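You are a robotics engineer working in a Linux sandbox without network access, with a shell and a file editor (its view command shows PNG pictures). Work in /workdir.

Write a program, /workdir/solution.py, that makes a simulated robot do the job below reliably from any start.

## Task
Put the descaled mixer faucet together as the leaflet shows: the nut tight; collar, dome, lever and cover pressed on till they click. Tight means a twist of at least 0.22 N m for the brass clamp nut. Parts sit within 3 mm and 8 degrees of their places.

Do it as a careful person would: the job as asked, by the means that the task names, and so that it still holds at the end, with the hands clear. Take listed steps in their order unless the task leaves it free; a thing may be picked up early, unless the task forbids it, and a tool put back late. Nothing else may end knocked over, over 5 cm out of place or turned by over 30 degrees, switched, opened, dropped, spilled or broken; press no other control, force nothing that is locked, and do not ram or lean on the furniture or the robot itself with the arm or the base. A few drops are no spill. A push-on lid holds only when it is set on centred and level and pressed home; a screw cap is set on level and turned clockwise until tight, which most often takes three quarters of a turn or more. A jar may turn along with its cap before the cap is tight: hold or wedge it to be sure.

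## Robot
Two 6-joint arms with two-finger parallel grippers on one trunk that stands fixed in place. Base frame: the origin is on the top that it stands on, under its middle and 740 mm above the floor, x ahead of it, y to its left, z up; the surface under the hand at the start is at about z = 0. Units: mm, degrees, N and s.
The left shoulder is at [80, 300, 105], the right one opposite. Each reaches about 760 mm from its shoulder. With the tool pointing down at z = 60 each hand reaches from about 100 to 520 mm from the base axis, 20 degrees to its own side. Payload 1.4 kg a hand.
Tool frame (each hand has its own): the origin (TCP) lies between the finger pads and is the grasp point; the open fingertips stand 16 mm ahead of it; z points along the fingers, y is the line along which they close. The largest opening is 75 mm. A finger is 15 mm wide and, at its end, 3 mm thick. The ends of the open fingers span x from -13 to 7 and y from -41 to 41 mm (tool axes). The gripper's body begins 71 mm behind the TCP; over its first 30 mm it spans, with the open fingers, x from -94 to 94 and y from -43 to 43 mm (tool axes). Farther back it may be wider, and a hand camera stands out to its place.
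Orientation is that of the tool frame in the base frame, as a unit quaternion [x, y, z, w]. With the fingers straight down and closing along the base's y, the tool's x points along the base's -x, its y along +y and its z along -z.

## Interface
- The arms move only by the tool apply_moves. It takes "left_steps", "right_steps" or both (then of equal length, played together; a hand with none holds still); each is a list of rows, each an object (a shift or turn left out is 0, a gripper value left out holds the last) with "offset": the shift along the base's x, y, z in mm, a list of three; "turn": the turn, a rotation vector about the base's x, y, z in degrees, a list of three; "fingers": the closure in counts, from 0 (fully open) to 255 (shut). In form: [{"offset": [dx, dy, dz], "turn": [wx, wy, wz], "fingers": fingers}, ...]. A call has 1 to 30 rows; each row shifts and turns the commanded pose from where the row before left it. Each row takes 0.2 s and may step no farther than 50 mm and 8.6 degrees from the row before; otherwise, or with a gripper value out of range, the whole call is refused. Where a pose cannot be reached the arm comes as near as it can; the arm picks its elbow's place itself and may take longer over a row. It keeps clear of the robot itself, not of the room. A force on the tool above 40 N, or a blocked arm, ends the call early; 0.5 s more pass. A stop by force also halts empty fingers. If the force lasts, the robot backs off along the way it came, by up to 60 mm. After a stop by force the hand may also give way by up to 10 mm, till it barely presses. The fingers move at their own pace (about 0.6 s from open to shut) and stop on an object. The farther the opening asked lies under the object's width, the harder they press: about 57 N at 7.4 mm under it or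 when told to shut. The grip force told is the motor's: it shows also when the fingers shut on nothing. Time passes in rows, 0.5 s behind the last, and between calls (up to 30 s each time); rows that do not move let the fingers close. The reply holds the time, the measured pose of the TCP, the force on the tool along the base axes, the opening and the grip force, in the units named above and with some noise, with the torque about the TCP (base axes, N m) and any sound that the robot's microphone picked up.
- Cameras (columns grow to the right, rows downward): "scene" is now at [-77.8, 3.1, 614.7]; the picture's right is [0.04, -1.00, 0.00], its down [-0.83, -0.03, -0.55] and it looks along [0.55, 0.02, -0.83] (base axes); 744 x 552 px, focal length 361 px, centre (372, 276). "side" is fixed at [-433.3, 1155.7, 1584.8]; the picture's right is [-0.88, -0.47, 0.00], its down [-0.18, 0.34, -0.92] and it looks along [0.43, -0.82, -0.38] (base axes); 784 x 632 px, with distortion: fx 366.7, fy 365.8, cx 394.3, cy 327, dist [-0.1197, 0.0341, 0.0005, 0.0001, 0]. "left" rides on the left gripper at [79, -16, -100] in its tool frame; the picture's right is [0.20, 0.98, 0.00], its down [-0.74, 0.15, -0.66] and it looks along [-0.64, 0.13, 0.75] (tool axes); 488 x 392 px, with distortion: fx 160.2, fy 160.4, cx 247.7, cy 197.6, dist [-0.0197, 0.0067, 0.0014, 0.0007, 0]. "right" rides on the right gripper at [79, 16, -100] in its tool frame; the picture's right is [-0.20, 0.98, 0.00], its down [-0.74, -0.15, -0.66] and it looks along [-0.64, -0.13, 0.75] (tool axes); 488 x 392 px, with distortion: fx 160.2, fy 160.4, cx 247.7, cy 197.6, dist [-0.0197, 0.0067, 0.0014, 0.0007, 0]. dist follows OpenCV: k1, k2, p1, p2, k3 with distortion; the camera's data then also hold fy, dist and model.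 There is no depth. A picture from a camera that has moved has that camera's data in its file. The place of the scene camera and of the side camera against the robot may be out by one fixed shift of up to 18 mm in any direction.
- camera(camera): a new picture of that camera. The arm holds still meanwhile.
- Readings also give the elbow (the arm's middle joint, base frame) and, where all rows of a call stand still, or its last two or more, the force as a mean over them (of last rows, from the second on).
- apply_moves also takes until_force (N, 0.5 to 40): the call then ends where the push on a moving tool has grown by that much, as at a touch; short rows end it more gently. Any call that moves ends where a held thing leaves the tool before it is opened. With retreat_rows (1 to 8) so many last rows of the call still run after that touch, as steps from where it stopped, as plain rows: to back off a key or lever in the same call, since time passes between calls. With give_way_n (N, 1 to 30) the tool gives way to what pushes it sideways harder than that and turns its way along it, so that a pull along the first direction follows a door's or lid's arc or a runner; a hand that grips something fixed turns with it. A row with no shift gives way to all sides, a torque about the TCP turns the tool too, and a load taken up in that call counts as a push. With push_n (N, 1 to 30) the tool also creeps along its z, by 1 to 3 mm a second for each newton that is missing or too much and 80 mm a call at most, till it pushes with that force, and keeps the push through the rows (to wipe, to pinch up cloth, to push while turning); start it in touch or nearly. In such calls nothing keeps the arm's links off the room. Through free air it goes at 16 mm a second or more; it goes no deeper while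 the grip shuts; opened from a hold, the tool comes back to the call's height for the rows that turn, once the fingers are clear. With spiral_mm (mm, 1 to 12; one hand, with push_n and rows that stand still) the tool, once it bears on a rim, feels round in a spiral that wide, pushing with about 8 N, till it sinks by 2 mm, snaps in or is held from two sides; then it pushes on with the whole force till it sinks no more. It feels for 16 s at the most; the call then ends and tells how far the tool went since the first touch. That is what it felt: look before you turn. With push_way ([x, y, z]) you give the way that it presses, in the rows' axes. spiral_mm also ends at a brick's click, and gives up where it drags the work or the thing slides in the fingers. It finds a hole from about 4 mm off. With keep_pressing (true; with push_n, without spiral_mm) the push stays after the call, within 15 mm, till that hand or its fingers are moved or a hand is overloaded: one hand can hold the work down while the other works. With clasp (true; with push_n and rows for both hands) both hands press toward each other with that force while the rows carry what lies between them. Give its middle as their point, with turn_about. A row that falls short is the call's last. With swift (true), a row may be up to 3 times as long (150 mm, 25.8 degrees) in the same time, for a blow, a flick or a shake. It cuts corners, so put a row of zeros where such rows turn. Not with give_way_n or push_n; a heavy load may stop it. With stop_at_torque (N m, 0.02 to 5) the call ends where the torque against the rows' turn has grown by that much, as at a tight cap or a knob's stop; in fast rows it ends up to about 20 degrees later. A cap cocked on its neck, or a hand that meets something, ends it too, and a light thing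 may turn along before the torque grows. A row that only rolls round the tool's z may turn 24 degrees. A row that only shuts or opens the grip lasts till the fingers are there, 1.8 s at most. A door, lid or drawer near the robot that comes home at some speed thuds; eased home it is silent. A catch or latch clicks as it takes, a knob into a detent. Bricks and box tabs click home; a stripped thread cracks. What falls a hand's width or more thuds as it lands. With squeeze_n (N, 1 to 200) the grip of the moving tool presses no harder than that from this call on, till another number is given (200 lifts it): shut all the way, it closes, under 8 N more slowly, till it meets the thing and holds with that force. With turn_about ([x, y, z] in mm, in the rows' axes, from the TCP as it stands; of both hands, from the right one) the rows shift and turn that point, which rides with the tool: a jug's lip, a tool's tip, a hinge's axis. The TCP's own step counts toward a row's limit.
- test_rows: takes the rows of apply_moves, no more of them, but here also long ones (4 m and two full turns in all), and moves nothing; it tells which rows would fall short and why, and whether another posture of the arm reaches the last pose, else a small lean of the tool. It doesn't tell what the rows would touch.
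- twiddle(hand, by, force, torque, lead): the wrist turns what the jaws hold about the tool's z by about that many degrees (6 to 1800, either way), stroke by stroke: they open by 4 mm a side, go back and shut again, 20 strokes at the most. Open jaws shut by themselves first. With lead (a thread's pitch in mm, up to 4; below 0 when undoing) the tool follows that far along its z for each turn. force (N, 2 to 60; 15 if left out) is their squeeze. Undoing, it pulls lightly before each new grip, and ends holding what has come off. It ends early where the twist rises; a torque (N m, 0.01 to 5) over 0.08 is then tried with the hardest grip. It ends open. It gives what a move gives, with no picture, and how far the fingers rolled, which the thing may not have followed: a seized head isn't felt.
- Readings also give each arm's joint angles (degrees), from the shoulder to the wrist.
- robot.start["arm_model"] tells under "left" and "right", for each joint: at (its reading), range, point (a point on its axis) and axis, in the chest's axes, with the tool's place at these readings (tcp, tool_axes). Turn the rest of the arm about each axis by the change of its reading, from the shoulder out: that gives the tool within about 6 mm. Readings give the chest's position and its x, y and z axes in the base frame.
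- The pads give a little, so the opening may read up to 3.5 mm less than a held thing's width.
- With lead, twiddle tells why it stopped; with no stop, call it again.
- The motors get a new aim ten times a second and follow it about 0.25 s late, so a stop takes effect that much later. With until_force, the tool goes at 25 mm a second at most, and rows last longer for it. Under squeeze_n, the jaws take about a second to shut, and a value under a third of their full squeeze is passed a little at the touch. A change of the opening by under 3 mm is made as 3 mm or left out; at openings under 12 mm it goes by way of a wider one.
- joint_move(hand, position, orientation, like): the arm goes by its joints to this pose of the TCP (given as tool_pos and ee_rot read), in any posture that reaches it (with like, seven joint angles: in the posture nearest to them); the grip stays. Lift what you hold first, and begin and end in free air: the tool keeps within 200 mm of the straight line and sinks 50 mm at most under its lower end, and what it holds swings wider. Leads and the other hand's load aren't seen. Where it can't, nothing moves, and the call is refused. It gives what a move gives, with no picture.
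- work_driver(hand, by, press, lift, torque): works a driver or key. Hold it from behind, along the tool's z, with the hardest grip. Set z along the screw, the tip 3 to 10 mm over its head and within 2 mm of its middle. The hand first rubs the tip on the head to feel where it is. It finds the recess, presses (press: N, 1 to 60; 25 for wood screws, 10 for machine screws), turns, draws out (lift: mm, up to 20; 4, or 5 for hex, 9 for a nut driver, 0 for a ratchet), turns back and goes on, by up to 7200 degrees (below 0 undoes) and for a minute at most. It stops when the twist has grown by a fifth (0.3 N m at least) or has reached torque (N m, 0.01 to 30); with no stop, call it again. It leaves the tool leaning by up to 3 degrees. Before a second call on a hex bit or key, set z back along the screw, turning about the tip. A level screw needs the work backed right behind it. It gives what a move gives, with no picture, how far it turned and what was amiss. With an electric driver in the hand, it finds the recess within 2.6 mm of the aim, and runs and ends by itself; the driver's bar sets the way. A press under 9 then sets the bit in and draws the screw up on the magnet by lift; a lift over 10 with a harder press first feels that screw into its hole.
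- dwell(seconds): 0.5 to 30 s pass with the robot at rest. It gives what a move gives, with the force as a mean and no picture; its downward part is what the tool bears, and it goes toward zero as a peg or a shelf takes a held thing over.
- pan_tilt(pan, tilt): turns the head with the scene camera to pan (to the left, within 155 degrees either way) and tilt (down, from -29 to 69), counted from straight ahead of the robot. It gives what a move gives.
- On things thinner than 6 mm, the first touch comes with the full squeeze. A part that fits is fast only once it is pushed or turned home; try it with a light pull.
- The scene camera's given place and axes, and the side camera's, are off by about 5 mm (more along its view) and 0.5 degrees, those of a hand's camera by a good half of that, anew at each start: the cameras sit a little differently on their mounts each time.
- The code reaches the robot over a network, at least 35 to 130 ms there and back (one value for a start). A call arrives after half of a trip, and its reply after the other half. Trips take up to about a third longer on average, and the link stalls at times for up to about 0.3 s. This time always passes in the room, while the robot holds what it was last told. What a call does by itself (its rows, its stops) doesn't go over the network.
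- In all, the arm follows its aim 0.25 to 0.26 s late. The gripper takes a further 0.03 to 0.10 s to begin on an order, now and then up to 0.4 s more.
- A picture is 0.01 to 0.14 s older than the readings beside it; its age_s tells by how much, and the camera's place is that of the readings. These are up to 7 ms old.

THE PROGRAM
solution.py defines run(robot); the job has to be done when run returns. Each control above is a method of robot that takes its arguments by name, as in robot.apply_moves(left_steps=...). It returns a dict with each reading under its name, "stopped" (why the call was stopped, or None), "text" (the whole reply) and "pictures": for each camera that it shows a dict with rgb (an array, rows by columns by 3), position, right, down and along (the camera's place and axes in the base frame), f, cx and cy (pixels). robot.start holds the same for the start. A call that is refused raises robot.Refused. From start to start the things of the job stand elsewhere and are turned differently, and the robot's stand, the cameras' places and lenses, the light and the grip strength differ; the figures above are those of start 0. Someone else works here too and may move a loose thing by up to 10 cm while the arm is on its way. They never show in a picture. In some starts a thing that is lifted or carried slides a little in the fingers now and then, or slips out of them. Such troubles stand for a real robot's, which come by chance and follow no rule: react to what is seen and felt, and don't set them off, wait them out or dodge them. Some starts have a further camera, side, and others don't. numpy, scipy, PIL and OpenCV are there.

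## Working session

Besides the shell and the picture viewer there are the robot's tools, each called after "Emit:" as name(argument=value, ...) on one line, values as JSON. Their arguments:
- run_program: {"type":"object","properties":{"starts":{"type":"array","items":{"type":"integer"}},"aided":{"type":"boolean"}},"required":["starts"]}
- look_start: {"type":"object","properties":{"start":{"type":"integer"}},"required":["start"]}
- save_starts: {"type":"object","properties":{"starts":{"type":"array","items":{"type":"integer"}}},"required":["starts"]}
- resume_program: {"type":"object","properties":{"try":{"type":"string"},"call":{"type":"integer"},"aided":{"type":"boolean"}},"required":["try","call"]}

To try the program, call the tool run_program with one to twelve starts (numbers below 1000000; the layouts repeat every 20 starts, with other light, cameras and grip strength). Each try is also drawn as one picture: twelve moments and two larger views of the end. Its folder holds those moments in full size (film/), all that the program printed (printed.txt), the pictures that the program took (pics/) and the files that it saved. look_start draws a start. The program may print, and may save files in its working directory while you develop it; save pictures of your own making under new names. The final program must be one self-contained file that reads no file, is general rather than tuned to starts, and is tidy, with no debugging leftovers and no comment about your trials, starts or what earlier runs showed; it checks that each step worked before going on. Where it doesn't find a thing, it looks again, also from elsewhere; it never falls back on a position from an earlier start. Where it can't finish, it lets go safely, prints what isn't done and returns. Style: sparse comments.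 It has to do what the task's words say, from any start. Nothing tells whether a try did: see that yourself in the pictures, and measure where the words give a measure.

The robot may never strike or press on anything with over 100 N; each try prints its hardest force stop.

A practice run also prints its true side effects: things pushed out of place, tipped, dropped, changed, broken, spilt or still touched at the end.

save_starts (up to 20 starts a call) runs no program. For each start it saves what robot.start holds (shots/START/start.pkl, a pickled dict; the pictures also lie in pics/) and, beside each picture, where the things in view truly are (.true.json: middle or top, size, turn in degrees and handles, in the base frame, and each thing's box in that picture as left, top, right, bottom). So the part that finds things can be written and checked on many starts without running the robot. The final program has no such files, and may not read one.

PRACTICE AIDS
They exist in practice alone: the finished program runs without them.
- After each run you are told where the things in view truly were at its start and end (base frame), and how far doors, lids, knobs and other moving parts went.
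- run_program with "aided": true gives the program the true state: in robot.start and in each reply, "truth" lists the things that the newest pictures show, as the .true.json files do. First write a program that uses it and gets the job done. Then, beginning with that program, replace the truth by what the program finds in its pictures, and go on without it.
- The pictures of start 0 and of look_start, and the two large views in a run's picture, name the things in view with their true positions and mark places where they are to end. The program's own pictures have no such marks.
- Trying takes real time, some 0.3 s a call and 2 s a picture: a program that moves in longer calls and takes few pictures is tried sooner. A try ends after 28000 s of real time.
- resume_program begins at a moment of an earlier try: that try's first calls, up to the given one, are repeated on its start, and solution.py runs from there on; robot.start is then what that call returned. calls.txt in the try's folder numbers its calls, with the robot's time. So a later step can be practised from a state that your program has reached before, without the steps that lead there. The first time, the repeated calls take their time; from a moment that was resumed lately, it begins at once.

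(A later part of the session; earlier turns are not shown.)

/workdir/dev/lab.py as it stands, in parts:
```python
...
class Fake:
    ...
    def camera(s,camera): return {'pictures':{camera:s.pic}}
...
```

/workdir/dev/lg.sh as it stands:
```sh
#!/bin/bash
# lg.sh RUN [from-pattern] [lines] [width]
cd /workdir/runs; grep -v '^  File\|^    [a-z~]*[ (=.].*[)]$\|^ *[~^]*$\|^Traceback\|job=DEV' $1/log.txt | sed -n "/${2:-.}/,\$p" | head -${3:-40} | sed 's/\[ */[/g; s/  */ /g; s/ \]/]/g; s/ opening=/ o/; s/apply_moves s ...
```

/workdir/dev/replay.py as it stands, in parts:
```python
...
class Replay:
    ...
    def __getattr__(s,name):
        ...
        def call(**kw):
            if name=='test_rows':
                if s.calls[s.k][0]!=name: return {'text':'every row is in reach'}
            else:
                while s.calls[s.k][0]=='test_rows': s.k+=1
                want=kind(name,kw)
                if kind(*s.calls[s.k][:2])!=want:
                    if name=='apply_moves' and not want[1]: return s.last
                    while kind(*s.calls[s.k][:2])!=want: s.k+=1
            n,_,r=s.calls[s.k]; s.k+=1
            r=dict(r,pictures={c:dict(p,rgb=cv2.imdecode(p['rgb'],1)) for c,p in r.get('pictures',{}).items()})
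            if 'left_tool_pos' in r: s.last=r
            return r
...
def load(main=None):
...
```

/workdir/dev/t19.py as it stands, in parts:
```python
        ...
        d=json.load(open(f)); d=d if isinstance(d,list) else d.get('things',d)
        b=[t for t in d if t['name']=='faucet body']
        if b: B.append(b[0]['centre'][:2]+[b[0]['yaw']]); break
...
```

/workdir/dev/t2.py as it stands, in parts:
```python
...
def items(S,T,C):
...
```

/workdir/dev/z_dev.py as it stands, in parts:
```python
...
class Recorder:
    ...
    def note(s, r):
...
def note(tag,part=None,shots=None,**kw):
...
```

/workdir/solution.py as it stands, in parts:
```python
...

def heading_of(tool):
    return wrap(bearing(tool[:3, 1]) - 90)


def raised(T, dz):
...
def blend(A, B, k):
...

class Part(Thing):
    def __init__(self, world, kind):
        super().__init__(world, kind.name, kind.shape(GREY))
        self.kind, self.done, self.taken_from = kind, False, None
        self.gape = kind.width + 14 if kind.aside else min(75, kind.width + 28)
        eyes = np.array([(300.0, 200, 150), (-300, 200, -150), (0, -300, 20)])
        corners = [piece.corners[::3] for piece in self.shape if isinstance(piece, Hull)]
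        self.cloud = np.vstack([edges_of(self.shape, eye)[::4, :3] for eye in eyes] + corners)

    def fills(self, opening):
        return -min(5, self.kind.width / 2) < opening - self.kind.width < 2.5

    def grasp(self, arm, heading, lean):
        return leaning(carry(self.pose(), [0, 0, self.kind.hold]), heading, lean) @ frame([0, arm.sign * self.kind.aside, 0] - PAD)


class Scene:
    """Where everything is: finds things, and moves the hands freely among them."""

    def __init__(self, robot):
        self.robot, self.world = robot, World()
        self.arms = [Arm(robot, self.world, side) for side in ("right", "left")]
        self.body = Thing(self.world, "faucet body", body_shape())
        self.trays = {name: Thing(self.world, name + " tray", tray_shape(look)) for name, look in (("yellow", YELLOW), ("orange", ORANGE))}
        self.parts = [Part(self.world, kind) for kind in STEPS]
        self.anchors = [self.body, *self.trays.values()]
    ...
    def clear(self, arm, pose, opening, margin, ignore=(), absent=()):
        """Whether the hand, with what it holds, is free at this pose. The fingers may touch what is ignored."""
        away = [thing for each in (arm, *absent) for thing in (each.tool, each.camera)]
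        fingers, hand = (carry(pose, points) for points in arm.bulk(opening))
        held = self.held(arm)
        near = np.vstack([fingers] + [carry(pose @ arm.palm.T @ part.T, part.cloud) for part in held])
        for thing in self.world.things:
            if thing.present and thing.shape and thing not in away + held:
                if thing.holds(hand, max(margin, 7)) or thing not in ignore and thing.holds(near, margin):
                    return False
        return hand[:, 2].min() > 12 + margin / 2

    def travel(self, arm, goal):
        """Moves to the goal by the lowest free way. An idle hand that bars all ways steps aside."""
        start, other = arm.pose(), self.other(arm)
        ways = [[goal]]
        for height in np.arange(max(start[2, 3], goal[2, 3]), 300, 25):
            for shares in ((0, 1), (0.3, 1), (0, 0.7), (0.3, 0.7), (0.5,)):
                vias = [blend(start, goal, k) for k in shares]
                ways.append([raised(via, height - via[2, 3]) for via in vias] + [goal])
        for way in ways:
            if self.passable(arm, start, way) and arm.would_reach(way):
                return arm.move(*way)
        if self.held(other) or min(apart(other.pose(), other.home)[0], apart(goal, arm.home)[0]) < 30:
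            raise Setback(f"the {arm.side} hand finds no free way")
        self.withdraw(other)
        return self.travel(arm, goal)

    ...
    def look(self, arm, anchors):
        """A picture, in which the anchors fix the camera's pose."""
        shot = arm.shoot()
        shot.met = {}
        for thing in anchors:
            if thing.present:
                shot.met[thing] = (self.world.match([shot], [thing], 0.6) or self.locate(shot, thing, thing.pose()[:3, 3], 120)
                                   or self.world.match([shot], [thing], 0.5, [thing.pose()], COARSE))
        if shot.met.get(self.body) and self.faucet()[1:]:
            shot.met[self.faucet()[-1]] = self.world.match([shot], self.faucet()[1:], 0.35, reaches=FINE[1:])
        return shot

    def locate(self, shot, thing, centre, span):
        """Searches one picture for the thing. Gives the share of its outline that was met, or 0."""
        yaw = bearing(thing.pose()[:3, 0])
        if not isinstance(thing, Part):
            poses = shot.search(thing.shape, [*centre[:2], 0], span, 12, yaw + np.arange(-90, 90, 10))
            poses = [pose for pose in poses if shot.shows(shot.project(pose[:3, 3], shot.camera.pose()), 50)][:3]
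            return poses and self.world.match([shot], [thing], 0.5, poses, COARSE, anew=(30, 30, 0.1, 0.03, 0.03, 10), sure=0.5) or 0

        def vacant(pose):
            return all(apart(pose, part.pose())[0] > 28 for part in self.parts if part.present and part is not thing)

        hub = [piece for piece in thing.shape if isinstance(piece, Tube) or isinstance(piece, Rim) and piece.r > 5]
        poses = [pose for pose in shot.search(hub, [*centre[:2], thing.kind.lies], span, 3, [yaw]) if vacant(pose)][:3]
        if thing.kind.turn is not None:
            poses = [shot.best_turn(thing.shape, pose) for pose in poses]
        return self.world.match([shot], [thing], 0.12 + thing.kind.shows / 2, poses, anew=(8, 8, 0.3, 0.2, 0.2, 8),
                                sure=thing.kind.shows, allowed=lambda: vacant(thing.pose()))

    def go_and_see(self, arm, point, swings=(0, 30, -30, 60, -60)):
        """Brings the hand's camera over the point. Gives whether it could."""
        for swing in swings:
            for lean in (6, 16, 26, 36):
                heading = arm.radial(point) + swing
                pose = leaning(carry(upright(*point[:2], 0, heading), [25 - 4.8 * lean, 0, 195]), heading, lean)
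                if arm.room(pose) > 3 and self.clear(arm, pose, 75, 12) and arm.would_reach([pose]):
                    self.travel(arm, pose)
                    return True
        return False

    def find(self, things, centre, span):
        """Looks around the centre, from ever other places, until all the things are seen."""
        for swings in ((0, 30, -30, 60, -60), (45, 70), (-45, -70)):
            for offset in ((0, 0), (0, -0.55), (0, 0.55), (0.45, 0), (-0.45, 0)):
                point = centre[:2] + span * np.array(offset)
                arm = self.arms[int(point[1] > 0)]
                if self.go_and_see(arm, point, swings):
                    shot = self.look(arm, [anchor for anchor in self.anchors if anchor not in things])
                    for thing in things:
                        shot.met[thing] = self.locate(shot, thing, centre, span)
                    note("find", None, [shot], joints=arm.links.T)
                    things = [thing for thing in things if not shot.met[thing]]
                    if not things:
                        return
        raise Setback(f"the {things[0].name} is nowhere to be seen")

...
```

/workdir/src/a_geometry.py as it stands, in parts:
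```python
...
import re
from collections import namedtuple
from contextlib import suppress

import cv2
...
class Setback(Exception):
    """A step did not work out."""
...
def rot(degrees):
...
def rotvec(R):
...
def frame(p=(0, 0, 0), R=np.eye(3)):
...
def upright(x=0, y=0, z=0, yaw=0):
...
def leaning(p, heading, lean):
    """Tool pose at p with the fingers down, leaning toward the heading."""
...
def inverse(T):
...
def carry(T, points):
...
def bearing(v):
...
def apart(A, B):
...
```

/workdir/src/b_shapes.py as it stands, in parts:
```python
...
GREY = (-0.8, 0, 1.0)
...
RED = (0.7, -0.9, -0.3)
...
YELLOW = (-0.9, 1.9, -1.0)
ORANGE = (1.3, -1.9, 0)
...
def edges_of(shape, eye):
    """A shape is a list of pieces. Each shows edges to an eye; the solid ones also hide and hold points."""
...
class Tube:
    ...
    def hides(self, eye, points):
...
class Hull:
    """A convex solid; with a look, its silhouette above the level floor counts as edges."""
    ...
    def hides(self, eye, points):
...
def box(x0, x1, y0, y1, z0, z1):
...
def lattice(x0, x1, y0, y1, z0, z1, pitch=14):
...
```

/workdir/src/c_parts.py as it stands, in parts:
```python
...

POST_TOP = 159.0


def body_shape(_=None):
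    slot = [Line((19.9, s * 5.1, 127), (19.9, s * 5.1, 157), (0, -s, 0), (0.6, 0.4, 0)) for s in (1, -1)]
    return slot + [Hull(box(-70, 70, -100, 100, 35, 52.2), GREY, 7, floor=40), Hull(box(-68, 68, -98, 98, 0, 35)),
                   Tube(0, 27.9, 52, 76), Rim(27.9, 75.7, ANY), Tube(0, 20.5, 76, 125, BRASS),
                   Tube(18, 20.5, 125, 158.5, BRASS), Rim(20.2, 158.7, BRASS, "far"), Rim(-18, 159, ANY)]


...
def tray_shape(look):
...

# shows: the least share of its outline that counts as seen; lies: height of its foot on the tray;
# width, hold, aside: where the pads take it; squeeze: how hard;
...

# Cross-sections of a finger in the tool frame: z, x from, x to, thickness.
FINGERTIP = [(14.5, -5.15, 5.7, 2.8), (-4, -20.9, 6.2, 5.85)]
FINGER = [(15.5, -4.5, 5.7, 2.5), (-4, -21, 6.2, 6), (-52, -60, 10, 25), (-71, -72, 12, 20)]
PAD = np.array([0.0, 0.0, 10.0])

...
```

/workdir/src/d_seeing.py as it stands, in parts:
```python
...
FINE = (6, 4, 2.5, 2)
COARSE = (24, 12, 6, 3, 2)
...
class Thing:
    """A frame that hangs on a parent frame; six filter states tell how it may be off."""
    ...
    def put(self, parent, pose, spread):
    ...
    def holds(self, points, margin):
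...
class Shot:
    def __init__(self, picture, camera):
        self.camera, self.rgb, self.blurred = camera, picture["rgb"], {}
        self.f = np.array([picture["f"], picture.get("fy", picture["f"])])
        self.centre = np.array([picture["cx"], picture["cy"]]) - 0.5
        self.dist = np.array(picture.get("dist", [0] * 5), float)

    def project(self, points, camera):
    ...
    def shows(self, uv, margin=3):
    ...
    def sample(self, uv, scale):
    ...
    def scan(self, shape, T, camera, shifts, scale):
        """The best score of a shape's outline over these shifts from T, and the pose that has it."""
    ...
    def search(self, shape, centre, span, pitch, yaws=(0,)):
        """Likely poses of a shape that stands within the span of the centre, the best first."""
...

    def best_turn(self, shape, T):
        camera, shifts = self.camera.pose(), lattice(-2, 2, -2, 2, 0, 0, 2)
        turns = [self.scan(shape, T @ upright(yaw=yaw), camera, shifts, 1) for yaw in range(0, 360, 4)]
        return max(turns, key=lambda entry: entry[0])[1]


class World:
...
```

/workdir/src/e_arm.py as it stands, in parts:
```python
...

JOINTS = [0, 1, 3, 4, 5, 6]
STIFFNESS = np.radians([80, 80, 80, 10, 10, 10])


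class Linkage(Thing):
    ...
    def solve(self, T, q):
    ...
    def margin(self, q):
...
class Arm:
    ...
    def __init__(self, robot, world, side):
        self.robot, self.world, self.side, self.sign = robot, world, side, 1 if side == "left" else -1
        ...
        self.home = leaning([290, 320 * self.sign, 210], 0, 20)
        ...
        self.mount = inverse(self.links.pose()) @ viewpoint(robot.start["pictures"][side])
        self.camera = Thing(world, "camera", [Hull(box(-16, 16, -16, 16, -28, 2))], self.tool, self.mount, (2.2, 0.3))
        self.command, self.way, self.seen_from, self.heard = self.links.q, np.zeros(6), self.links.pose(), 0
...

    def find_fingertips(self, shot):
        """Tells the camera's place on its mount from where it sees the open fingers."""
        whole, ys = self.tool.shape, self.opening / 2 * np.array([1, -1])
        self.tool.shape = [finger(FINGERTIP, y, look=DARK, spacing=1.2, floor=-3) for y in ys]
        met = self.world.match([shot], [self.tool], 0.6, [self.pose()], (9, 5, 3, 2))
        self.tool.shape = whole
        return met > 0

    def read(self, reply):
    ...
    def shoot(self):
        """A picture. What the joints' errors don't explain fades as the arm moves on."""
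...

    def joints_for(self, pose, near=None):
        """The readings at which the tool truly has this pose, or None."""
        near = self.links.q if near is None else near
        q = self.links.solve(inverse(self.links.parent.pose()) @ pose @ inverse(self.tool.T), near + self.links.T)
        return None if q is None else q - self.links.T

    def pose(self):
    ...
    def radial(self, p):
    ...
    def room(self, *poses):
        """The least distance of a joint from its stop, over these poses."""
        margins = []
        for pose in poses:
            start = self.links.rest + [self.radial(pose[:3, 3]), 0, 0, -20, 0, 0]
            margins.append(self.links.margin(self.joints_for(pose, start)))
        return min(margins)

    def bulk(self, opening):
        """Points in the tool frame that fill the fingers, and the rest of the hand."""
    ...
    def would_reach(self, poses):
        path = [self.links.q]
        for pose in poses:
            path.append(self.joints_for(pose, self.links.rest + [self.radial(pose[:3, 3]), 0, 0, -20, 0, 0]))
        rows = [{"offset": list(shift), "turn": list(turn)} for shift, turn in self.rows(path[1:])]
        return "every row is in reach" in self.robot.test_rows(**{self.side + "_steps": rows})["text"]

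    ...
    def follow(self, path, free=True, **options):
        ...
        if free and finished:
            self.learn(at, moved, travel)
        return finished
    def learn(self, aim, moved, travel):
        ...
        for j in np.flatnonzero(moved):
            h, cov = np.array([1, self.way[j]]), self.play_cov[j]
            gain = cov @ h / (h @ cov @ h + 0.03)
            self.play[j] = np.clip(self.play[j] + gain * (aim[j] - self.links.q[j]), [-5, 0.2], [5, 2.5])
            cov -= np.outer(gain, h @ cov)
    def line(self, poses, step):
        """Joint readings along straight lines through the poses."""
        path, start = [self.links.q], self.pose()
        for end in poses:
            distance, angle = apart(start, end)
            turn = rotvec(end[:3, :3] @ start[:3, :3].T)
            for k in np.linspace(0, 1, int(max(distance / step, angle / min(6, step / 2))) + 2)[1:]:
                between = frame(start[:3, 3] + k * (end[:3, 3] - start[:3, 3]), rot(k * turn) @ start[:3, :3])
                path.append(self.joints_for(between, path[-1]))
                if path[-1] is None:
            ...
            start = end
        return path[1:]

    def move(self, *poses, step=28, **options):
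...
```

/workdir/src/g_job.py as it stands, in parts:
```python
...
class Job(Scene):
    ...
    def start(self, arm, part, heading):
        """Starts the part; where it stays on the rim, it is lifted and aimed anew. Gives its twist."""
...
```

```bash
cd /workdir; python dev/stats.py 026_ | tail -1 | tr ';' '\n' | grep -v 's0@' | tr '\n' ';' | sed 's/\[ /[/g; s/  */ /g'; cd dev; cat > t20.py <<'E'
from replay import *
import sys
from scipy.spatial.transform import Rotation as Ro
run,name,lo,hi=sys.argv[1],sys.argv[2],int(sys.argv[3]),int(sys.argv[4])
st,calls=pickle.load(open(f'/workdir/runs/{run}/calls.pkl','rb'))
for k,(n,kw,r) in list(enumerate(calls,1))[lo-1:hi]:
    if n=='test_rows': continue
    t=[t for t in r.get('truth') or [] if name in t['name']]
    s='left' if 'left_steps' in kw or kw.get('camera')=='left' else 'right'
    print(k,n[:5],s[0],r.get(s+'_tool_pos'),r.get(s+'_opening'),r.get(s+'_grasp_force'),r.get(s+'_ft_force'),r.get(s+'_moment'),[(x['centre'],x['foot_top_z'],x['yaw'],x['tilt']) for x in t][:1])
E
echo; python t20.py 026_start4 spout 119 127 | tr -d ' '; python t20.py 026_start1 spout 129 133| tr -d ' '
```

```text
 s1@178 li BR[3 0 0 0 0 0]; s108@228 al leve[0 0 0 2 0 6]; s109@336 al leve[0 0 -1 1 -4 1]; s109@539 li cove[-3 0 -1 0 0 0]; s109@637 al cove[0 0 0 1 5 0]; s119@210 al leve[-1 1 2 7 -1 10]; s119@297 li leve[1 0 0 0 -4 0]; s2@75 al WR[-2 0 -1 1 10 0]; s2@678 al cart[0 0 0 -1 21 -3]; s2@908 al leve[2 0 -3 3 0 6]; s3@774 al leve[-3 0 -2 3 -11 0]; s4@184 li spou[-6 0 2 2 -22 -2]; s4@212 li spou[-3 0 -3 -1 -10 -1]; s4@237 li spou[2 0 -7 1 -17 1]; s4@266 li spou[-4 0 -3 1 -15 2]; s5@261 li spou[2 0 0 1 -5 0]; s5@334 al spou[-1 1 -1 5 -12 -1]; s5@512 al spou[-1 0 1 4 -5 2]; s5@551 li BR[0 0 1 -5 0 2]; s5@592 al WR[1 0 5 1 -2 0]; s6@78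 al WR[0 0 -2 1 10 -1]; s6@203 li BR[0 0 1 -4 -1 1]; s7@135 al spou[-1 0 1 0 -8 0]; s7@525 al leve[-1 0 1 1 -4 0];
119camerlNoneNoneNoneNoneNone[([370.0,295.0,39.0],[4.0,75.0],-90.0,0)]
120applyl[437.5,295.1,44.3]75.00.1[1.2,0.8,4.7][0.1,0.15,-0.04][([370.0,295.0,39.0],[4.0,75.0],-90.0,0)]
121applyl[436.5,294.0,28.5]75.00.1[0.3,2.0,3.6][0.09,0.15,-0.05][([370.0,295.0,39.0],[4.0,75.0],-90.0,0)]
122applyl[436.6,293.8,28.3]53.549.5[0.7,1.6,6.5][0.0,0.28,-0.07][([370.0,295.0,39.0],[4.0,75.0],-90.0,0)]
123applyl[436.1,292.9,78.2]53.349.0[0.3,1.1,-7.7][0.07,-0.22,-0.04][([365.0,295.0,56.0],[4.0,108.0],-90.0,10)]
124camerlNoneNoneNoneNoneNone[([365.0,295.0,56.0],[4.0,108.0],-90.0,10)]
126applyl[370.3,-20.1,209.5]52.545.6[-6.1,11.7,-5.3][0.25,-0.13,0.07][([350.0,5.0,139.0],[37.0,241.0],-144.0,59)]
127camerlNoneNoneNoneNoneNone[([350.0,5.0,139.0],[37.0,241.0],-144.0,59)]
129applyl[437.4,293.8,25.8]75.00.1[5.4,1.6,1.1][-0.06,0.1,-0.13][([370.0,295.0,39.0],[4.0,75.0],-90.0,0)]
130applyl[437.4,293.6,25.7]53.551.1[2.7,1.0,0.5][-0.11,0.17,-0.12][([370.0,295.0,39.0],[4.0,75.0],-90.0,0)]
131applyl[435.2,293.5,75.9]53.550.4[-0.9,1.2,-7.9][-0.06,-0.22,-0.1][([368.0,295.0,91.0],[52.0,129.0],-90.0,2)]
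132camerlNoneNoneNoneNoneNone[([368.0,295.0,91.0],[52.0,129.0],-90.0,2)]
```

```bash
cd /workdir/dev; cat > t16.py <<'E'
from replay import *
import glob
G=load(); globals().update(G); np.set_printoptions(precision=1,suppress=True)
ims=[]
for run in sorted(glob.glob('/workdir/runs/026_*')):
    run=run.split('/')[-1]; R=Replay(run); s=run[9:]
    for side in ('right','left'):
        pics=[R.start['pictures'][side]['rgb']]+[cv2.imdecode(r['pictures'][side]['rgb'],1) for n,kw,r in R.calls[:32] if n=='camera' and kw['camera']==side]
        s+=f" | {side[0]}"
        for sel in (pics[:1],pics[:2],pics[:3],pics[1:]):
            job=Job(R); arm=[a for a in job.arms if a.side==side][0]
            shot=Shot(dict(R.start['pictures'][side],rgb=np.max(sel,0)),arm.camera); ok=arm.find_fingertips(shot)
            s+=f" {'' if ok else 'X'}{(arm.camera.T[:3,3]-arm.mount[:3,3]).round(1)}"
    print(s.replace('  ',' ').replace('[ ','['))
E
OMP_NUM_THREADS=1 python t16.py
```

```text
0 | r [-0.2 -2.7 -1.5] [-0.2 -2.7 -1.7] [-0.2 -2.7 -1.7] [-0.2 -2.7 -1.6] | l [-0.7 1.6 0.6] [-0.7 1.6 0.4] [-0.8 1.5 0.4] [-0.8 1.6 0.4]
1 | r [0.9 0.2 2.1] [0.8 0.3 2.6] [0.8 0.2 2.5] [0.8 0.2 2.6] | l [3.4 -2.3 -0.5] [3.4 -2.4 -0.6] [3.4 -2.4 -0.5] [3.4 -2.3 -0.4]
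108 | r [2.4 0.5 -0.2] [2.4 0.5 -0.3] [2.4 0.5 -0.3] [2.3 0.5 -0.2] | l [1.1 1.3 -2.5] [1.2 1.3 -2.7] [1.2 1.3 -2.7] [1.2 1.2 -2.7]
109 | r [5. -1.1 -3.6] [5. -1.1 -3.8] [5. -1.1 -3.8] [5. -1.1 -3.9] | l [-1.2 -0.1 2.2] [-1.1 -0.1 2. ] [-1.2 -0.1 2.1] [-1.2 -0.1 2.2]
110 | r [-1.6 1.6 -1.9] [-1.6 1.6 -1.5] [-1.6 1.6 -1.5] [-1.6 1.6 -1.5] | l [-0.8 1.9 -0.1] [-0.6 2. -0.1] [-0.6 1.9 -0.5] [-0.5 1.9 -0.4]
119 | r [-2.3 1.  3.9] [-2.2 0.9 3.7] [-2.3 1.  3.9] [-2.3 1.  3.9] | l [0.4 0.2 -3. ] [0.4 0.2 -3.1] [0.4 0.2 -3. ] [0.4 0.2 -3. ]
2 | r [-4.5 -0.4 2.9] [-4.5 -0.4 3.1] [-4.5 -0.4 3.5] [-4.6 -0.4 3.6] | l [-3.6 1.4 3.6] [-3.5 1.4 3.4] [-3.6 1.4 3.7] [-3.6 1.4 3.7]
3 | r [0.  1. -1.1] [0.  1. -0.9] [0.1 1. -1.1] [0.1 0.9 -1.1] | l [2.8 -2.2 -4.6] [2.9 -2.2 -4.8] [2.9 -2.2 -5. ] [2.9 -2.2 -5.2]
4 | r [-0.4 1.3 -2.1] [-0.4 1.3 -2.2] [-0.3 1.3 -2.1] [-0.3 1.2 -2. ] | l [-1.1 0.1 1.1] [-1.1 0.1 1.1] [-1.2 0.1 1.1] [-1.2 0.1 1.1]
5 | r [-3.5 0.6 1.8] [-3.5 0.6 1.8] [-3.5 0.6 1.7] [-3.5 0.6 1.7] | l [4.2 -3.8 -10.4] [-4.6 2.2 0.9] [-4.6 2.3 1.2] [-4.6 2.3 1.2]
6 | r [0.7 1.2 1.8] [0.8 1.2 1.7] [0.8 1.2 1.7] [0.8 1.2 1.8] | l [-0.3 2.1 -2.4] [-0.3 2.1 -2.5] [-0.2 2.2 -2.2] [-0.3 2.2 -2.3]
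7 | r [-1.  2.2 -1. ] [-1.1 2.2 -0.5] [-1.1 2.2 -0.5] [-1.1 2.2 -0.6] | l [2.2 -1.7 -0.7] [2.1 -1.6 -0.3] [2.3 -1.7 -0.7] [2.3 -1.7 -0.4]
```

```bash
cd /workdir; grep -h -o 'oran\.[0-9]*' runs/026*/log.txt | sort | uniq -c | awk '{printf "%s:%s ",substr($2,5),$1}'; echo; grep -h -o 'yell\.[0-9]*' runs/026*/log.txt | sort | uniq -c | awk '{printf "%s:%s ",substr($2,5),$1}'; echo; for s in 108 119 2 3 7; do dev/lg.sh 026_start$s . 2000 150 | grep -m4 'approach leve\|lifted leve'; done
```

```text
.51:1 .52:1 .56:2 .57:2 .58:3 .60:3 .61:2 .62:2 .63:7 .64:3 .65:6 .66:3 .67:7 .68:4 .69:5 .70:6 .71:7 .72:9 .73:9 .74:4 .75:2 .76:2 .77:6 .78:5 .79:4 .80:1 .81:1 .82:1 .83:5 .84:3 
.50:1 .51:3 .52:3 .53:3 .54:3 .55:6 .56:3 .57:6 .58:6 .59:6 .60:8 .61:5 .62:8 .63:9 .64:10 .65:9 .66:18 .67:8 .68:6 .69:5 .70:6 .71:3 .72:4 .73:2 
[215] approach leve at [298.3 302.1 4.1] t0.0 y-179.0 T[291 305 4] t0 y-180 | oran.78 leve.61 #44
[219] approach leve at [298.4 301.9 3.9] t0.1 y-179.2 T[291 305 4] t0 y-180 | oran.66 leve.53 #45
[224] lifted leve at [296.6 301.6 61.2] t0.5 y176.2 p[1 0 0][0 -1 0] T[288 308 60] t1 y169 | leve.39 #46 o36.7
[103] approach leve at [296.5 104.8 3.9] t0.0 y178.7 T[291 105 4] t0 y-180 | oran.82 leve.55 #18
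[106] approach leve at [296.2 104.9 3.8] t0.0 y178.6 T[291 105 4] t0 y-180 | oran.83 leve.50 #19
[114] lifted leve at [286.8 113.3 54.3] t1.7 y177.5 p[2 0 0][0 -1 0] T[280 119 55] t2 y163 | leve.48 #20 o36.9
[221] approach leve at [289.2 105.8 3.9] t0.0 y174.0 T[284 108 4] t0 y175 | oran.79 leve.54 #42
[894] approach leve at [343.3 210.4 4.1] t0.0 y-177.2 T[341 205 4] t0 y-180 | oran.72 leve.54 #176
[899] approach leve at [343.6 210.3 3.9] t0.1 y-177.5 T[341 205 4] t0 y-180 | oran.52 leve.48 #177
[904] lifted leve at [341.4 210.7 62.1] t0.5 y177.8 p[1 0 1][0 -1 0] T[336 209 63] t1 y167 | leve.44 #178 o36.5
[543] approach leve at [289.6 112.4 3.9] t0.0 y-176.2 T[291 105 4] t0 y-180 | oran.68 leve.43 #88
[546] approach leve at [289.4 112.1 3.8] t0.1 y-176.6 T[291 105 4] t0 y-180 | oran.63 leve.35 #89
[553] lifted leve at [288.3 114.3 70.6] t1.8 y180.0 p[1 0 0][0 -1 0] T[286 110 68] t2 y159 | leve.41 #90 o36.7
[700] approach leve at [295.1 107. 3.8] t0.0 y171.9 T[297 100 4] t0 y169 | oran.67 leve.54 #121
[511] approach leve at [295.4 201.3 3.9] t0.0 y178.4 T[291 208 4] t0 y179 | oran.60 leve.64 #80
[516] approach leve at [295.4 201.3 3.7] t0.1 y178.3 T[291 208 4] t0 y179 | oran.80 leve.43 #81
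[521] lifted leve at [293.2 202.7 63.6] t0.4 y173.1 p[2 0 0][0 -1 0] T[288 211 64] t0 y175 | leve.62 #82 o36.6
[626] approach leve at [278.9 214.5 4.2] t0.0 y176.1 T[277 211 4] t0 y-180 | leve.49 #94
```

```bash
cd /workdir; dev/lg.sh 026_start0 "released cart" 16 175; echo; for s in 0 1 2 3 4 5 6 7 108 109 110 119; do echo -n "$s: "; grep -h 'BLOCKED\|released' runs/026_start$s/log.txt | awk '{printf "%s%s ",($2=="BLOCKED"?"x":""),$3}'; echo; done
```

```text
[454] released cart on [-0.1 0.3 127.6] t0.1 y-1.7 T[-1 0 127] t0 y-2 b.56 coll.64 cart.52 b.70 coll.66 #80 heard=0
CHECKPOINT 6 call 454 cpu 115
[457] plan nut at [255.1 -344.6 4.1] t0.1 y180.0 arm=right heading=-22.8 lean=26.0 post=48.4
[463] approach nut at [255.4 -344.7 4.] t0.0 y180.0 T[267 -343 4] t0 y178 | yell.64 nut.73 #81
[468] approach nut at [255.4 -344.5 4.1] t0.0 y180.0 T[267 -343 4] t0 y178 | yell.53 nut.77 #82
[474] gripped nut at [255.4 -344.5 4.1] t0.0 y180.0 o48.0
[476] lifted nut at [256.6 -344.7 59.3] t0.2 y-179.9 p[-1 0 0][0 0 0] T[268 -343 58] t0 y178 | nut.90 #83 o48.0
CHECKPOINT 7a call 478 cpu 118
[480] align nut on [7.5 -2.8 203.] t1.5 y96.6 p[0 0 -1][0 0 0] T[8 -3 202] t2 y93 b.56 cart.67 nut.85 b.73 cart.64 #84
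[486] align nut on [2.2 -12.2 181.8] t3.8 y97.8 p[0 0 0][0 0 0] T[5 -12 183] t3 y95 b.00 nut.64 b.70 cart.67 #85
[497] depth nut on [-2.1 -5.8 171.2] t6.5 y96.9 p[0 0 -6][2 10 -1] T[-2 -9 163] t33 y95 b.00 nut.46 #86 o47.7
[499] depth nut on [-4.9 -13.3 180.6] t8.5 y97.5 p[0 0 -6][2 8 -1] T[-4 -12 169] t21 y98 b.66 cart.68 nut.50 #87 o47.7
[499] BLOCKED nut on [-4.9 -13.3 180.6] t8.5 y97.5
[502] align nut on [-4.5 -11.3 180.5] t5.1 y97.4 p[1 0 -6][2 8 -1] T[-4 -12 167] t25 y97 b.62 cart.69 nut.55 b.69 cart.66 #88
[508] align nut on [-1.6 -11.1 175.7] t3.2 y97.2 p[0 0 -6][2 7 -1] T[-5 -13 166] t26 y96 b.00 nut.45 b.70 cart.67 #89
[519] depth nut on [-3.5 -13.7 172.2] t2.3 y97.1 p[-3 0 -3][3 15 -2] T[-6 -14 160] t36 y95 b.00 nut.66 #90 o47.9

0: WR BR spou BR WR coll xcart xcart cart xnut xnut xnut xnut xnut xnut 
1: WR BR spou BR WR xcoll coll xcart cart nut dome leve cove 
2: xWR WR BR spou BR WR coll xcart xcart xcart xcart xcart xcart xcart xcart xcart cart nut dome 
3: WR BR spou BR WR coll cart nut xdome dome xleve xleve xleve xleve xleve xleve 
4: WR BR xspou 
5: WR BR xspou xspou xspou xspou xspou xspou xspou xspou xspou xspou xspou xspou xspou xspou xspou xspou xspou spou BR WR 
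6: xWR WR BR spou BR WR coll cart nut xdome dome leve 
7: WR BR spou BR WR coll cart nut dome xleve xleve 
108: xcart xcart xcart cart leve xcove xcove xcove xcove xcove xcove 
109: xcart xcart xcart xcart xcart xcart cart xleve xleve xleve xleve xleve xleve leve cove 
110: cart 
119: cart xleve xleve xleve xleve 
```

```bash
cd /workdir; cp -r src old/src_026; python - <<'E'
import re
def sub(path, old, new, n=1):
    s=open(path).read(); assert s.count(old)>=1, (path, old); open(path,'w').write(s.replace(old,new) if n==0 else s.replace(old,new,n))
A='src/e_arm.py'
sub(A,'self.tool, self.mount, (2.2, 0.3))','self.tool, self.mount, (2.6, 0.3))')
sub(A,'''    def find_fingertips(self, shot):
        """Tells the camera's place on its mount from where it sees the open fingers."""
''','''    def find_fingertips(self, shots):
        """Tells the camera's place on its mount from the open fingers, which alone are dark in all these pictures."""
        shot = Shot(dict(self.robot.start["pictures"][self.side], rgb=np.max([shot.rgb for shot in shots], 0)), self.camera)
''')
sub(A,'''        met = self.world.match([shot], [self.tool], 0.6, [self.pose()], (9, 5, 3, 2))
        self.tool.shape = whole
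        return met > 0
''','''        self.world.match([shot], [self.tool], 0.6, [self.pose()], (9, 5, 3, 2))
        self.tool.shape = whole
''')
sub(A,'''    def joints_for(self, pose, near=None):
        """The readings at which the tool truly has this pose, or None."""
        near = self.links.q if near is None else near
        q = self.links.solve(inverse(self.links.parent.pose()) @ pose @ inverse(self.tool.T), near + self.links.T)
        return None if q is None else q - self.links.T
''','''    def joints_for(self, pose):
        """The readings at which the tool truly has this pose, or None."""
        near = self.links.rest + [self.radial(pose[:3, 3]), 0, 0, -20, 0, 0]
        q = self.links.solve(inverse(self.links.parent.pose()) @ pose @ inverse(self.tool.T), near)
        return None if q is None else q - self.links.T

    def eased(self, pose):
        """The pose, leaned outward about the pads as far as keeps the wrist off its stop."""
        pads, axis = carry(pose, PAD), rot([0, 0, self.radial(pose[:3, 3])]) @ [0, -1, 0]
        for _ in range(8):
            q = self.joints_for(pose)
            lack = 12 if q is None else q[WRIST] + 3 - self.links.range[WRIST, 1]
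            if lack < 0.3:
                break
            pose = frame(pads, rot(lack / 2.5 * axis)) @ frame(-pads) @ pose
        return pose
''')
sub(A,'''        margins = []
        for pose in poses:
            start = self.links.rest + [self.radial(pose[:3, 3]), 0, 0, -20, 0, 0]
            margins.append(self.links.margin(self.joints_for(pose, start)))
        return min(margins)
''','''        return min(self.links.margin(self.joints_for(pose)) for pose in poses)
''')
sub(A,'''        path = [self.links.q]
        for pose in poses:
            path.append(self.joints_for(pose, self.links.rest + [self.radial(pose[:3, 3]), 0, 0, -20, 0, 0]))
        rows = [{"offset": list(shift), "turn": list(turn)} for shift, turn in self.rows(path[1:])]
''','''        path = [self.joints_for(self.eased(pose)) for pose in poses]
        if any(q is None for q in path):
            return False
        rows = [{"offset": list(shift), "turn": list(turn)} for shift, turn in self.rows(path)]
''')
sub(A,'''            self.learn(at, moved, travel)''','''            self.learn(at, moved & (command == commands[-1]), travel)''')
sub(A,'''            h, cov = np.array([1, self.way[j]]), self.play_cov[j]
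''','''            h, cov, miss = np.array([1, self.way[j]]), self.play_cov[j], aim[j] - self.links.q[j]
            cov[0, 0] += max(0, abs(miss) - 0.8) ** 2
''')
sub(A,'gain * (aim[j] - self.links.q[j]), [-5','gain * miss, [-5')
sub(A,'path, start = [self.links.q], self.pose()','path, start = [], self.pose()')
sub(A,'path.append(self.joints_for(between, path[-1]))','path.append(self.joints_for(self.eased(blend(start, end, k))))')
sub(A,'''            turn = rotvec(end[:3, :3] @ start[:3, :3].T)
''','')
sub(A,'''                between = frame(start[:3, 3] + k * (end[:3, 3] - start[:3, 3]), rot(k * turn) @ start[:3, :3])
''','')
sub(A,'        return path[1:]\n','        return path\n')
sub(A,'JOINTS = [0, 1, 3, 4, 5, 6]\n','JOINTS = [0, 1, 3, 4, 5, 6]\nWRIST = 3\n')
S='src/f_scene.py'
s=open(S).read(); i,j=s.index('def heading_of'),s.index('class Part'); helpers=s[i:j]; open(S,'w').write(s[:i].rstrip()+'\n\n'+s[j:])
open('src/a_geometry.py','a').write(helpers)
D='src/d_seeing.py'
sub(D,'self.camera, self.rgb, self.blurred = camera, picture["rgb"], {}','self.camera, self.rgb, self.blurred, self.met = camera, picture["rgb"], {}, {}')
sub(D,'''    def best_turn(self, shape, T):
        camera, shifts = self.camera.pose(), lattice(-2, 2, -2, 2, 0, 0, 2)
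        turns = [self.scan(shape, T @ upright(yaw=yaw), camera, shifts, 1) for yaw in range(0, 360, 4)]
        return max(turns, key=lambda entry: entry[0])[1]
''','''    def best(self, shape, poses, shifts, count):
        camera = self.camera.pose()
        scans = [self.scan(shape, pose, camera, shifts, 1) for pose in poses]
        return [pose for _, pose in sorted(scans, key=lambda entry: -entry[0])[:count]]

    def reddest(self, shape, marks, poses):
        """The pose, if any, in which these marks on the shape lie on red."""
        camera, scores = self.camera.pose(), []
        for pose in poses:
            eye = carry(inverse(pose), camera[:3, 3])
            hidden = np.any([piece.hides(eye, marks) for piece in shape if isinstance(piece, Tube)], 0)
            colours = self.sample(self.project(carry(pose, marks), camera)[None], 1)[0]
            scores.append(np.sum(np.maximum(colours @ RED / (colours.mean(1) + 25) - 0.3, 0) * ~hidden))
        return [poses[np.argmax(scores)]] if max(scores) > 0.2 else []
''')
C='src/c_parts.py'
s=open(C).read(); i,j=s.index('# shows: the least'),s.index('# Cross-sections')
s=s[:i]+'''@dataclass(frozen=True)
class Kind:
    name: str
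    shape: Callable
    tray: str
    entry: str                # its way over the rim
    fix: str                  # how it is made fast
    seat: float               # height of its foot at the end
    width: float              # between the pads
    hold: float               # height of the pads over its foot
    top: float                # height of its upper face
    shows: float              # the least share of its outline that counts as seen
    straddle: float = 44.5    # the opening at which the fingertips stand on that face
    meets: float = 159        # height of its foot where it first meets the faucet
    hover: float = 173        # height of its foot clear over the faucet
    lies: float = TRAY        # height of its foot on the tray
    aside: float = 0          # from its axis to the pads
    squeeze: float = 200
    turn: float = None        # its direction from the faucet's front, if that matters
    prop: tuple = None        # the block that props it on the tray


GLIDE = Kind("white glide ring", glide_shape, "yellow", "plain", "slide", 75.3, 53, 2.5, 5, 0.6, lies=12, squeeze=8)
SEAL = Kind("black seal ring", seal_shape, "yellow", "hook", "drop", 80.3, 4.8, 6, 5, 0.6, lies=12, squeeze=15, aside=24.3)
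STEPS = [
    GLIDE,
    SEAL,
    Kind("spout", spout_shape, "orange", "over", "rest", 85.3, 53, 19, 39.7, 0.38, turn=-55, prop=(136, 176, -20, 20, 0, 30)),
    replace(SEAL, seat=125.3),
    replace(GLIDE, seat=130.3),
    Kind("collar", collar_shape, "yellow", "over", "click", 136, 55, 10, 12, 0.42),
    Kind("cartridge", cartridge_shape, "yellow", "into", "key", 127.7, 24.6, 46.5, 50.2, 0.42, 15, squeeze=30, turn=0),
    Kind("nut", nut_shape, "yellow", "plain", "screw", 149, 48, 13, 28, 0.5, hover=211),
    Kind("dome", dome_shape, "orange", "over", "click", 148, 55, 11.5, 34, 0.38, 36, 168.4, 211),
    Kind("lever", lever_shape, "orange", "plain", "click", 183, 38, 11.5, 26.2, 0.38, 19, 200.3, 214,
         turn=0, prop=(66, 84, -12, 12, 0, 16)),
    Kind("cover", cover_shape, "orange", "plain", "click", 209.2, 22, 7.5, 9.8, 0.6, 12, 215, 230),
]

'''+s[j:]
s=s.replace('POST_TOP = 159.0\n','TRAY, SLAB = 4, 52.2\nRIB = lattice(19.8, 19.8, -2.5, 2.5, 8, 35.5, 4)\n').replace('PAD = np.array([0.0, 0.0, 10.0])','PAD, TIP = np.array([0.0, 0.0, 10.0]), np.array([5.0, 0.0, 15.5])').replace('35, 52.2)','35, SLAB)')
open(C,'w').write(s)
sub('src/a_geometry.py','from collections import namedtuple\nfrom contextlib import suppress\n','from collections.abc import Callable\nfrom contextlib import suppress\nfrom dataclasses import dataclass, replace\n')
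E
cat > src/f_scene.py <<'E'
# ---------------------------------------------------------------- the scene

class Part(Thing):
    """Its parent is nothing while it lies about, then a palm, then the faucet's body."""

    def __init__(self, world, kind):
        super().__init__(world, kind.name, kind.shape(GREY))
        self.kind, self.astray, self.fast, self.done = kind, False, False, False
        self.gape = kind.width + 14 if kind.aside else min(75, kind.width + 28)
        eyes = np.array([(300.0, 200, 150), (-300, 200, -150), (0, -300, 20)])
        corners = [piece.corners[::3] for piece in self.shape if isinstance(piece, Hull)]
        self.cloud = np.vstack([edges_of(self.shape, eye)[::4, :3] for eye in eyes] + corners)

    def fills(self, opening):
        return -min(5, self.kind.width / 2) < opening - self.kind.width < 2.5

    def grasp(self, arm, heading, lean):
        at, kind = self.pose(), self.kind
        hold = kind.hold if abs(at[2, 3] - kind.lies) < 3 else max(kind.hold, 7.5)
        return at @ leaning([0, 0, hold], heading - bearing(at[:3, 0]), lean) @ frame([0, arm.sign * kind.aside, 0] - PAD)

    def drooping(self, pose):
        """The pose in which it lies when it is off its prop."""
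        edge = np.array([self.kind.width / 2, 0, 0])
        return pose @ frame(edge, rot([0, 13, 0])) @ frame(-edge)


class Scene:
    """Where everything is: finds things, and moves the hands freely among them."""

    def __init__(self, robot):
        self.robot, self.world = robot, World()
        self.arms = [Arm(robot, self.world, side) for side in ("right", "left")]
        self.body = Thing(self.world, "faucet body", body_shape())
        self.trays = {name: Thing(self.world, name + " tray", tray_shape(look))
                      for name, look in (("yellow", YELLOW), ("orange", ORANGE))}
        self.parts = [Part(self.world, kind) for kind in STEPS]
        self.props = {part: Thing(self.world, "prop", [Hull(box(*part.kind.prop), swell=-4)])
                      for part in self.parts if part.kind.prop}
        self.anchors = [self.body, *self.trays.values()]
        self.ground = [*self.trays.values(), *self.props.values()]
        for thing in [self.body] + self.ground + self.parts:
            thing.T, thing.present = upright(yaw=180), False

    def other(self, arm):
        return self.arms[arm is self.arms[0]]

    def held(self, arm):
        return [part for part in self.parts if part.parent is arm.palm]

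    def faucet(self):
        return [self.body] + [part for part in self.parts if part.parent is self.body]

    # Moving among things

    def clear(self, arm, pose, opening, margin, ignore=(), absent=()):
        """Whether the hand, with what it holds, is free at this pose. The fingers may touch what is ignored."""
        away = [thing for each in (arm, *absent) for thing in (each.tool, each.camera)]
        fingers, hand = (carry(pose, points) for points in arm.bulk(opening))
        held = self.held(arm)
        near = np.vstack([fingers] + [carry(pose @ arm.palm.T @ part.T, part.cloud) for part in held])
        for thing in self.world.things:
            if thing.present and thing.shape and thing not in away + held:
                if thing.holds(hand, max(margin, 7)) or thing not in ignore and thing.holds(near, margin):
                    return False
        return hand[:, 2].min() > 12 + margin / 2

    def passable(self, arm, start, way):
        ends, least = (start, way[-1]), min(1.5, arm.links.margin(arm.links.q) - 1)
        for a, b in zip([start] + way, way):
            for k in np.linspace(0, 1, int(max(np.divide(apart(a, b), (25, 12)))) + 2)[1:]:
                pose = arm.eased(blend(a, b, k))
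                free = min(apart(pose, end)[0] for end in ends)
                if arm.room(pose) < least or free > 12 and not self.clear(arm, pose, arm.opening, min(18, 0.3 * free - 2)):
                    return False
        return True

    def travel(self, arm, goal):
        """Moves to the goal by the lowest free way. An idle hand that bars all ways steps aside."""
        start, other = arm.pose(), self.other(arm)
        ways = [[goal]]
        for height in np.arange(max(start[2, 3], goal[2, 3]), 310, 25):
            for shares in ((0, 1), (0.3, 1), (0, 0.7), (0.3, 0.7), (0.5,)):
                vias = [blend(start, goal, k) for k in shares]
                ways.append([raised(via, height - via[2, 3]) for via in vias] + [goal])
        for way in ways:
            if self.passable(arm, start, way) and arm.would_reach(way):
                return arm.move(*way)
        if self.held(other) or min(apart(other.pose(), other.home)[0], apart(goal, arm.home)[0]) < 30:
            raise Setback(f"the {arm.side} hand finds no free way")
        self.withdraw(other)
        return self.travel(arm, goal)

    def withdraw(self, arm):
        if apart(arm.pose(), arm.home)[0] > 25:
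            self.travel(arm, arm.home)

    # Finding things

    def look(self, arm, anchors):
        """A picture, in which the anchors fix the camera's pose."""
        shot, match = arm.shoot(), self.world.match
        for thing in anchors:
            if thing.present:
                shot.met[thing] = (match([shot], [thing], 0.6) or self.locate_anchor(shot, thing, thing.pose()[:2, 3], 120)
                                   or match([shot], [thing], 0.5, [thing.pose()], COARSE))
        mounted = [part for part in self.parts if part.done]
        if shot.met.get(self.body) and mounted:
            match([shot], mounted, 0.35, reaches=FINE[1:])
        return shot

    def locate(self, shot, thing, centre, span):
        """Searches one picture for the thing. Gives the share of its outline that was met, or 0."""
        return (self.locate_part if isinstance(thing, Part) else self.locate_anchor)(shot, thing, centre, span)

    def locate_anchor(self, shot, thing, centre, span):
        poses = shot.search(thing.shape, [*centre, 0], span, 12, bearing(thing.pose()[:3, 0]) + np.arange(-90, 90, 10))
        poses = [pose for pose in poses if shot.shows(shot.project(pose[:3, 3], shot.camera.pose()), 50)][:3]
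        if not poses:
            return 0
        return self.world.match([shot], [thing], 0.5, poses, COARSE, anew=(30, 30, 0.1, 0.03, 0.03, 10), sure=0.5)

    def locate_part(self, shot, part, centre, span):
        def vacant(pose):
            return all(apart(pose, other.pose())[0] > 28 for other in self.parts if other.present and other is not part)

        kind, yaw, guesses = part.kind, bearing(part.pose()[:3, 0]), []
        hub = [piece for piece in part.shape if isinstance(piece, Tube) or isinstance(piece, Rim) and piece.r > 5]
        for level in (kind.lies, SLAB) if part.astray else (kind.lies,):
            for pose in [pose for pose in shot.search(hub, [*centre, level], span, 3, [yaw]) if vacant(pose)][:3]:
                turns = [pose @ upright(yaw=turn) for turn in range(0, 360, 4)]
                if kind.fix == "key":
                    poses = shot.reddest(part.shape, RIB, turns)
                else:
                    poses = shot.best(part.shape, turns, lattice(-2, 2, -2, 2, 0, 0, 2), 1) if kind.prop else [pose]
                guesses += [rest for pose in poses for rest in self.rests(part, pose, shot.camera.pose()[:3, 3])]
        return self.world.match([shot], [part], 0.12 + kind.shows / 2, guesses, anew=(8, 8, 0.3, 0.2, 0.2, 8),
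                                sure=kind.shows, allowed=lambda: vacant(part.pose()))

    def floor(self, point):
        for thing, half, height in [(self.body, (70, 100), SLAB)] + [(tray, (135, 120), TRAY) for tray in self.trays.values()]:
            if thing.present and (abs(carry(inverse(thing.pose()), point)[:2]) < half).all():
                return height
        return 0

    def rests(self, part, pose, eye):
        """The ways in which a part can lie that is seen like this from the eye."""
        if not part.astray:
            return [pose]
        floor, ray = self.floor(pose[:3, 3]), (pose[:3, 3] - eye) / (pose[2, 3] - eye[2])
        poses = [frame((z - pose[2, 3]) * ray) @ pose for z in ({floor, part.kind.lies} if floor == TRAY else {floor})]
        return poses + [part.drooping(pose) for pose in poses if part.kind.prop]

    def go_and_see(self, arm, point, swings=(0, 30, -30, 60, -60)):
        """Brings the hand's camera over the point. Gives whether it could."""
        for swing in swings:
            for lean in (6, 16, 26, 36):
                heading = arm.radial(point) + swing
                pose = leaning(carry(upright(*point, 0, heading), [25 - 4.8 * lean, 0, 195]), heading, lean)
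                if arm.room(pose) > 3 and self.clear(arm, pose, 75, 12) and arm.would_reach([pose]):
                    self.travel(arm, pose)
                    return True
        return False

    def find(self, things, centre, span, rounds=3):
        """Looks around the centre, from ever other places, until all the things are seen."""
        for swings in ((0, 30, -30, 60, -60), (45, 70), (-45, -70))[:rounds]:
            for offset in ((0, 0), (0, -0.55), (0, 0.55), (0.45, 0), (-0.45, 0)):
                point = centre + span * np.array(offset)
                arm = self.arms[int(point[1] > 0)]
                if self.go_and_see(arm, point, swings):
                    shot = self.look(arm, [anchor for anchor in self.anchors if anchor not in things])
                    for thing in things:
                        shot.met[thing] = self.locate(shot, thing, centre, span)
                    note("find", None, [shot], joints=arm.links.T)
                    things = [thing for thing in things if not shot.met[thing]]
                    if not things:
                        return
        raise Setback(f"the {things[0].name} is nowhere to be seen")

    def survey(self):
        ahead, shots = np.array([330.0, 0.0]), {}
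        for arm in self.arms:
            arm.move(leaning(arm.pose()[:3, 3] + [-20, 0, 70], heading_of(arm.pose()), 16))
            shots[arm] = [Shot(self.robot.start["pictures"][arm.side], arm.camera), arm.shoot()]
        self.find([self.body], ahead, 300)
        for arm in self.arms:
            self.go_and_see(arm, self.body.pose()[:2, 3] + [0, 70 * arm.sign])
            shots[arm].append(self.look(arm, [self.body]))
            arm.find_fingertips(shots[arm])
            note("tie", None, shots[arm][-1:], joints=arm.links.T, mount=arm.camera.T[:3, 3] - arm.mount[:3, 3])
        for (name, tray), arm in zip(self.trays.items(), self.arms):
            self.find([tray], ahead + [0, 290 * arm.sign], 350)
            with suppress(Setback):
                self.find([part for part in self.parts if part.kind.tray == name], tray.pose()[:2, 3], 170, 1)
        for part, prop in self.props.items():
            if part.present:
                prop.put(self.trays[part.kind.tray], part.pose(), (0, 0))


E
```

```text
(no output)
```

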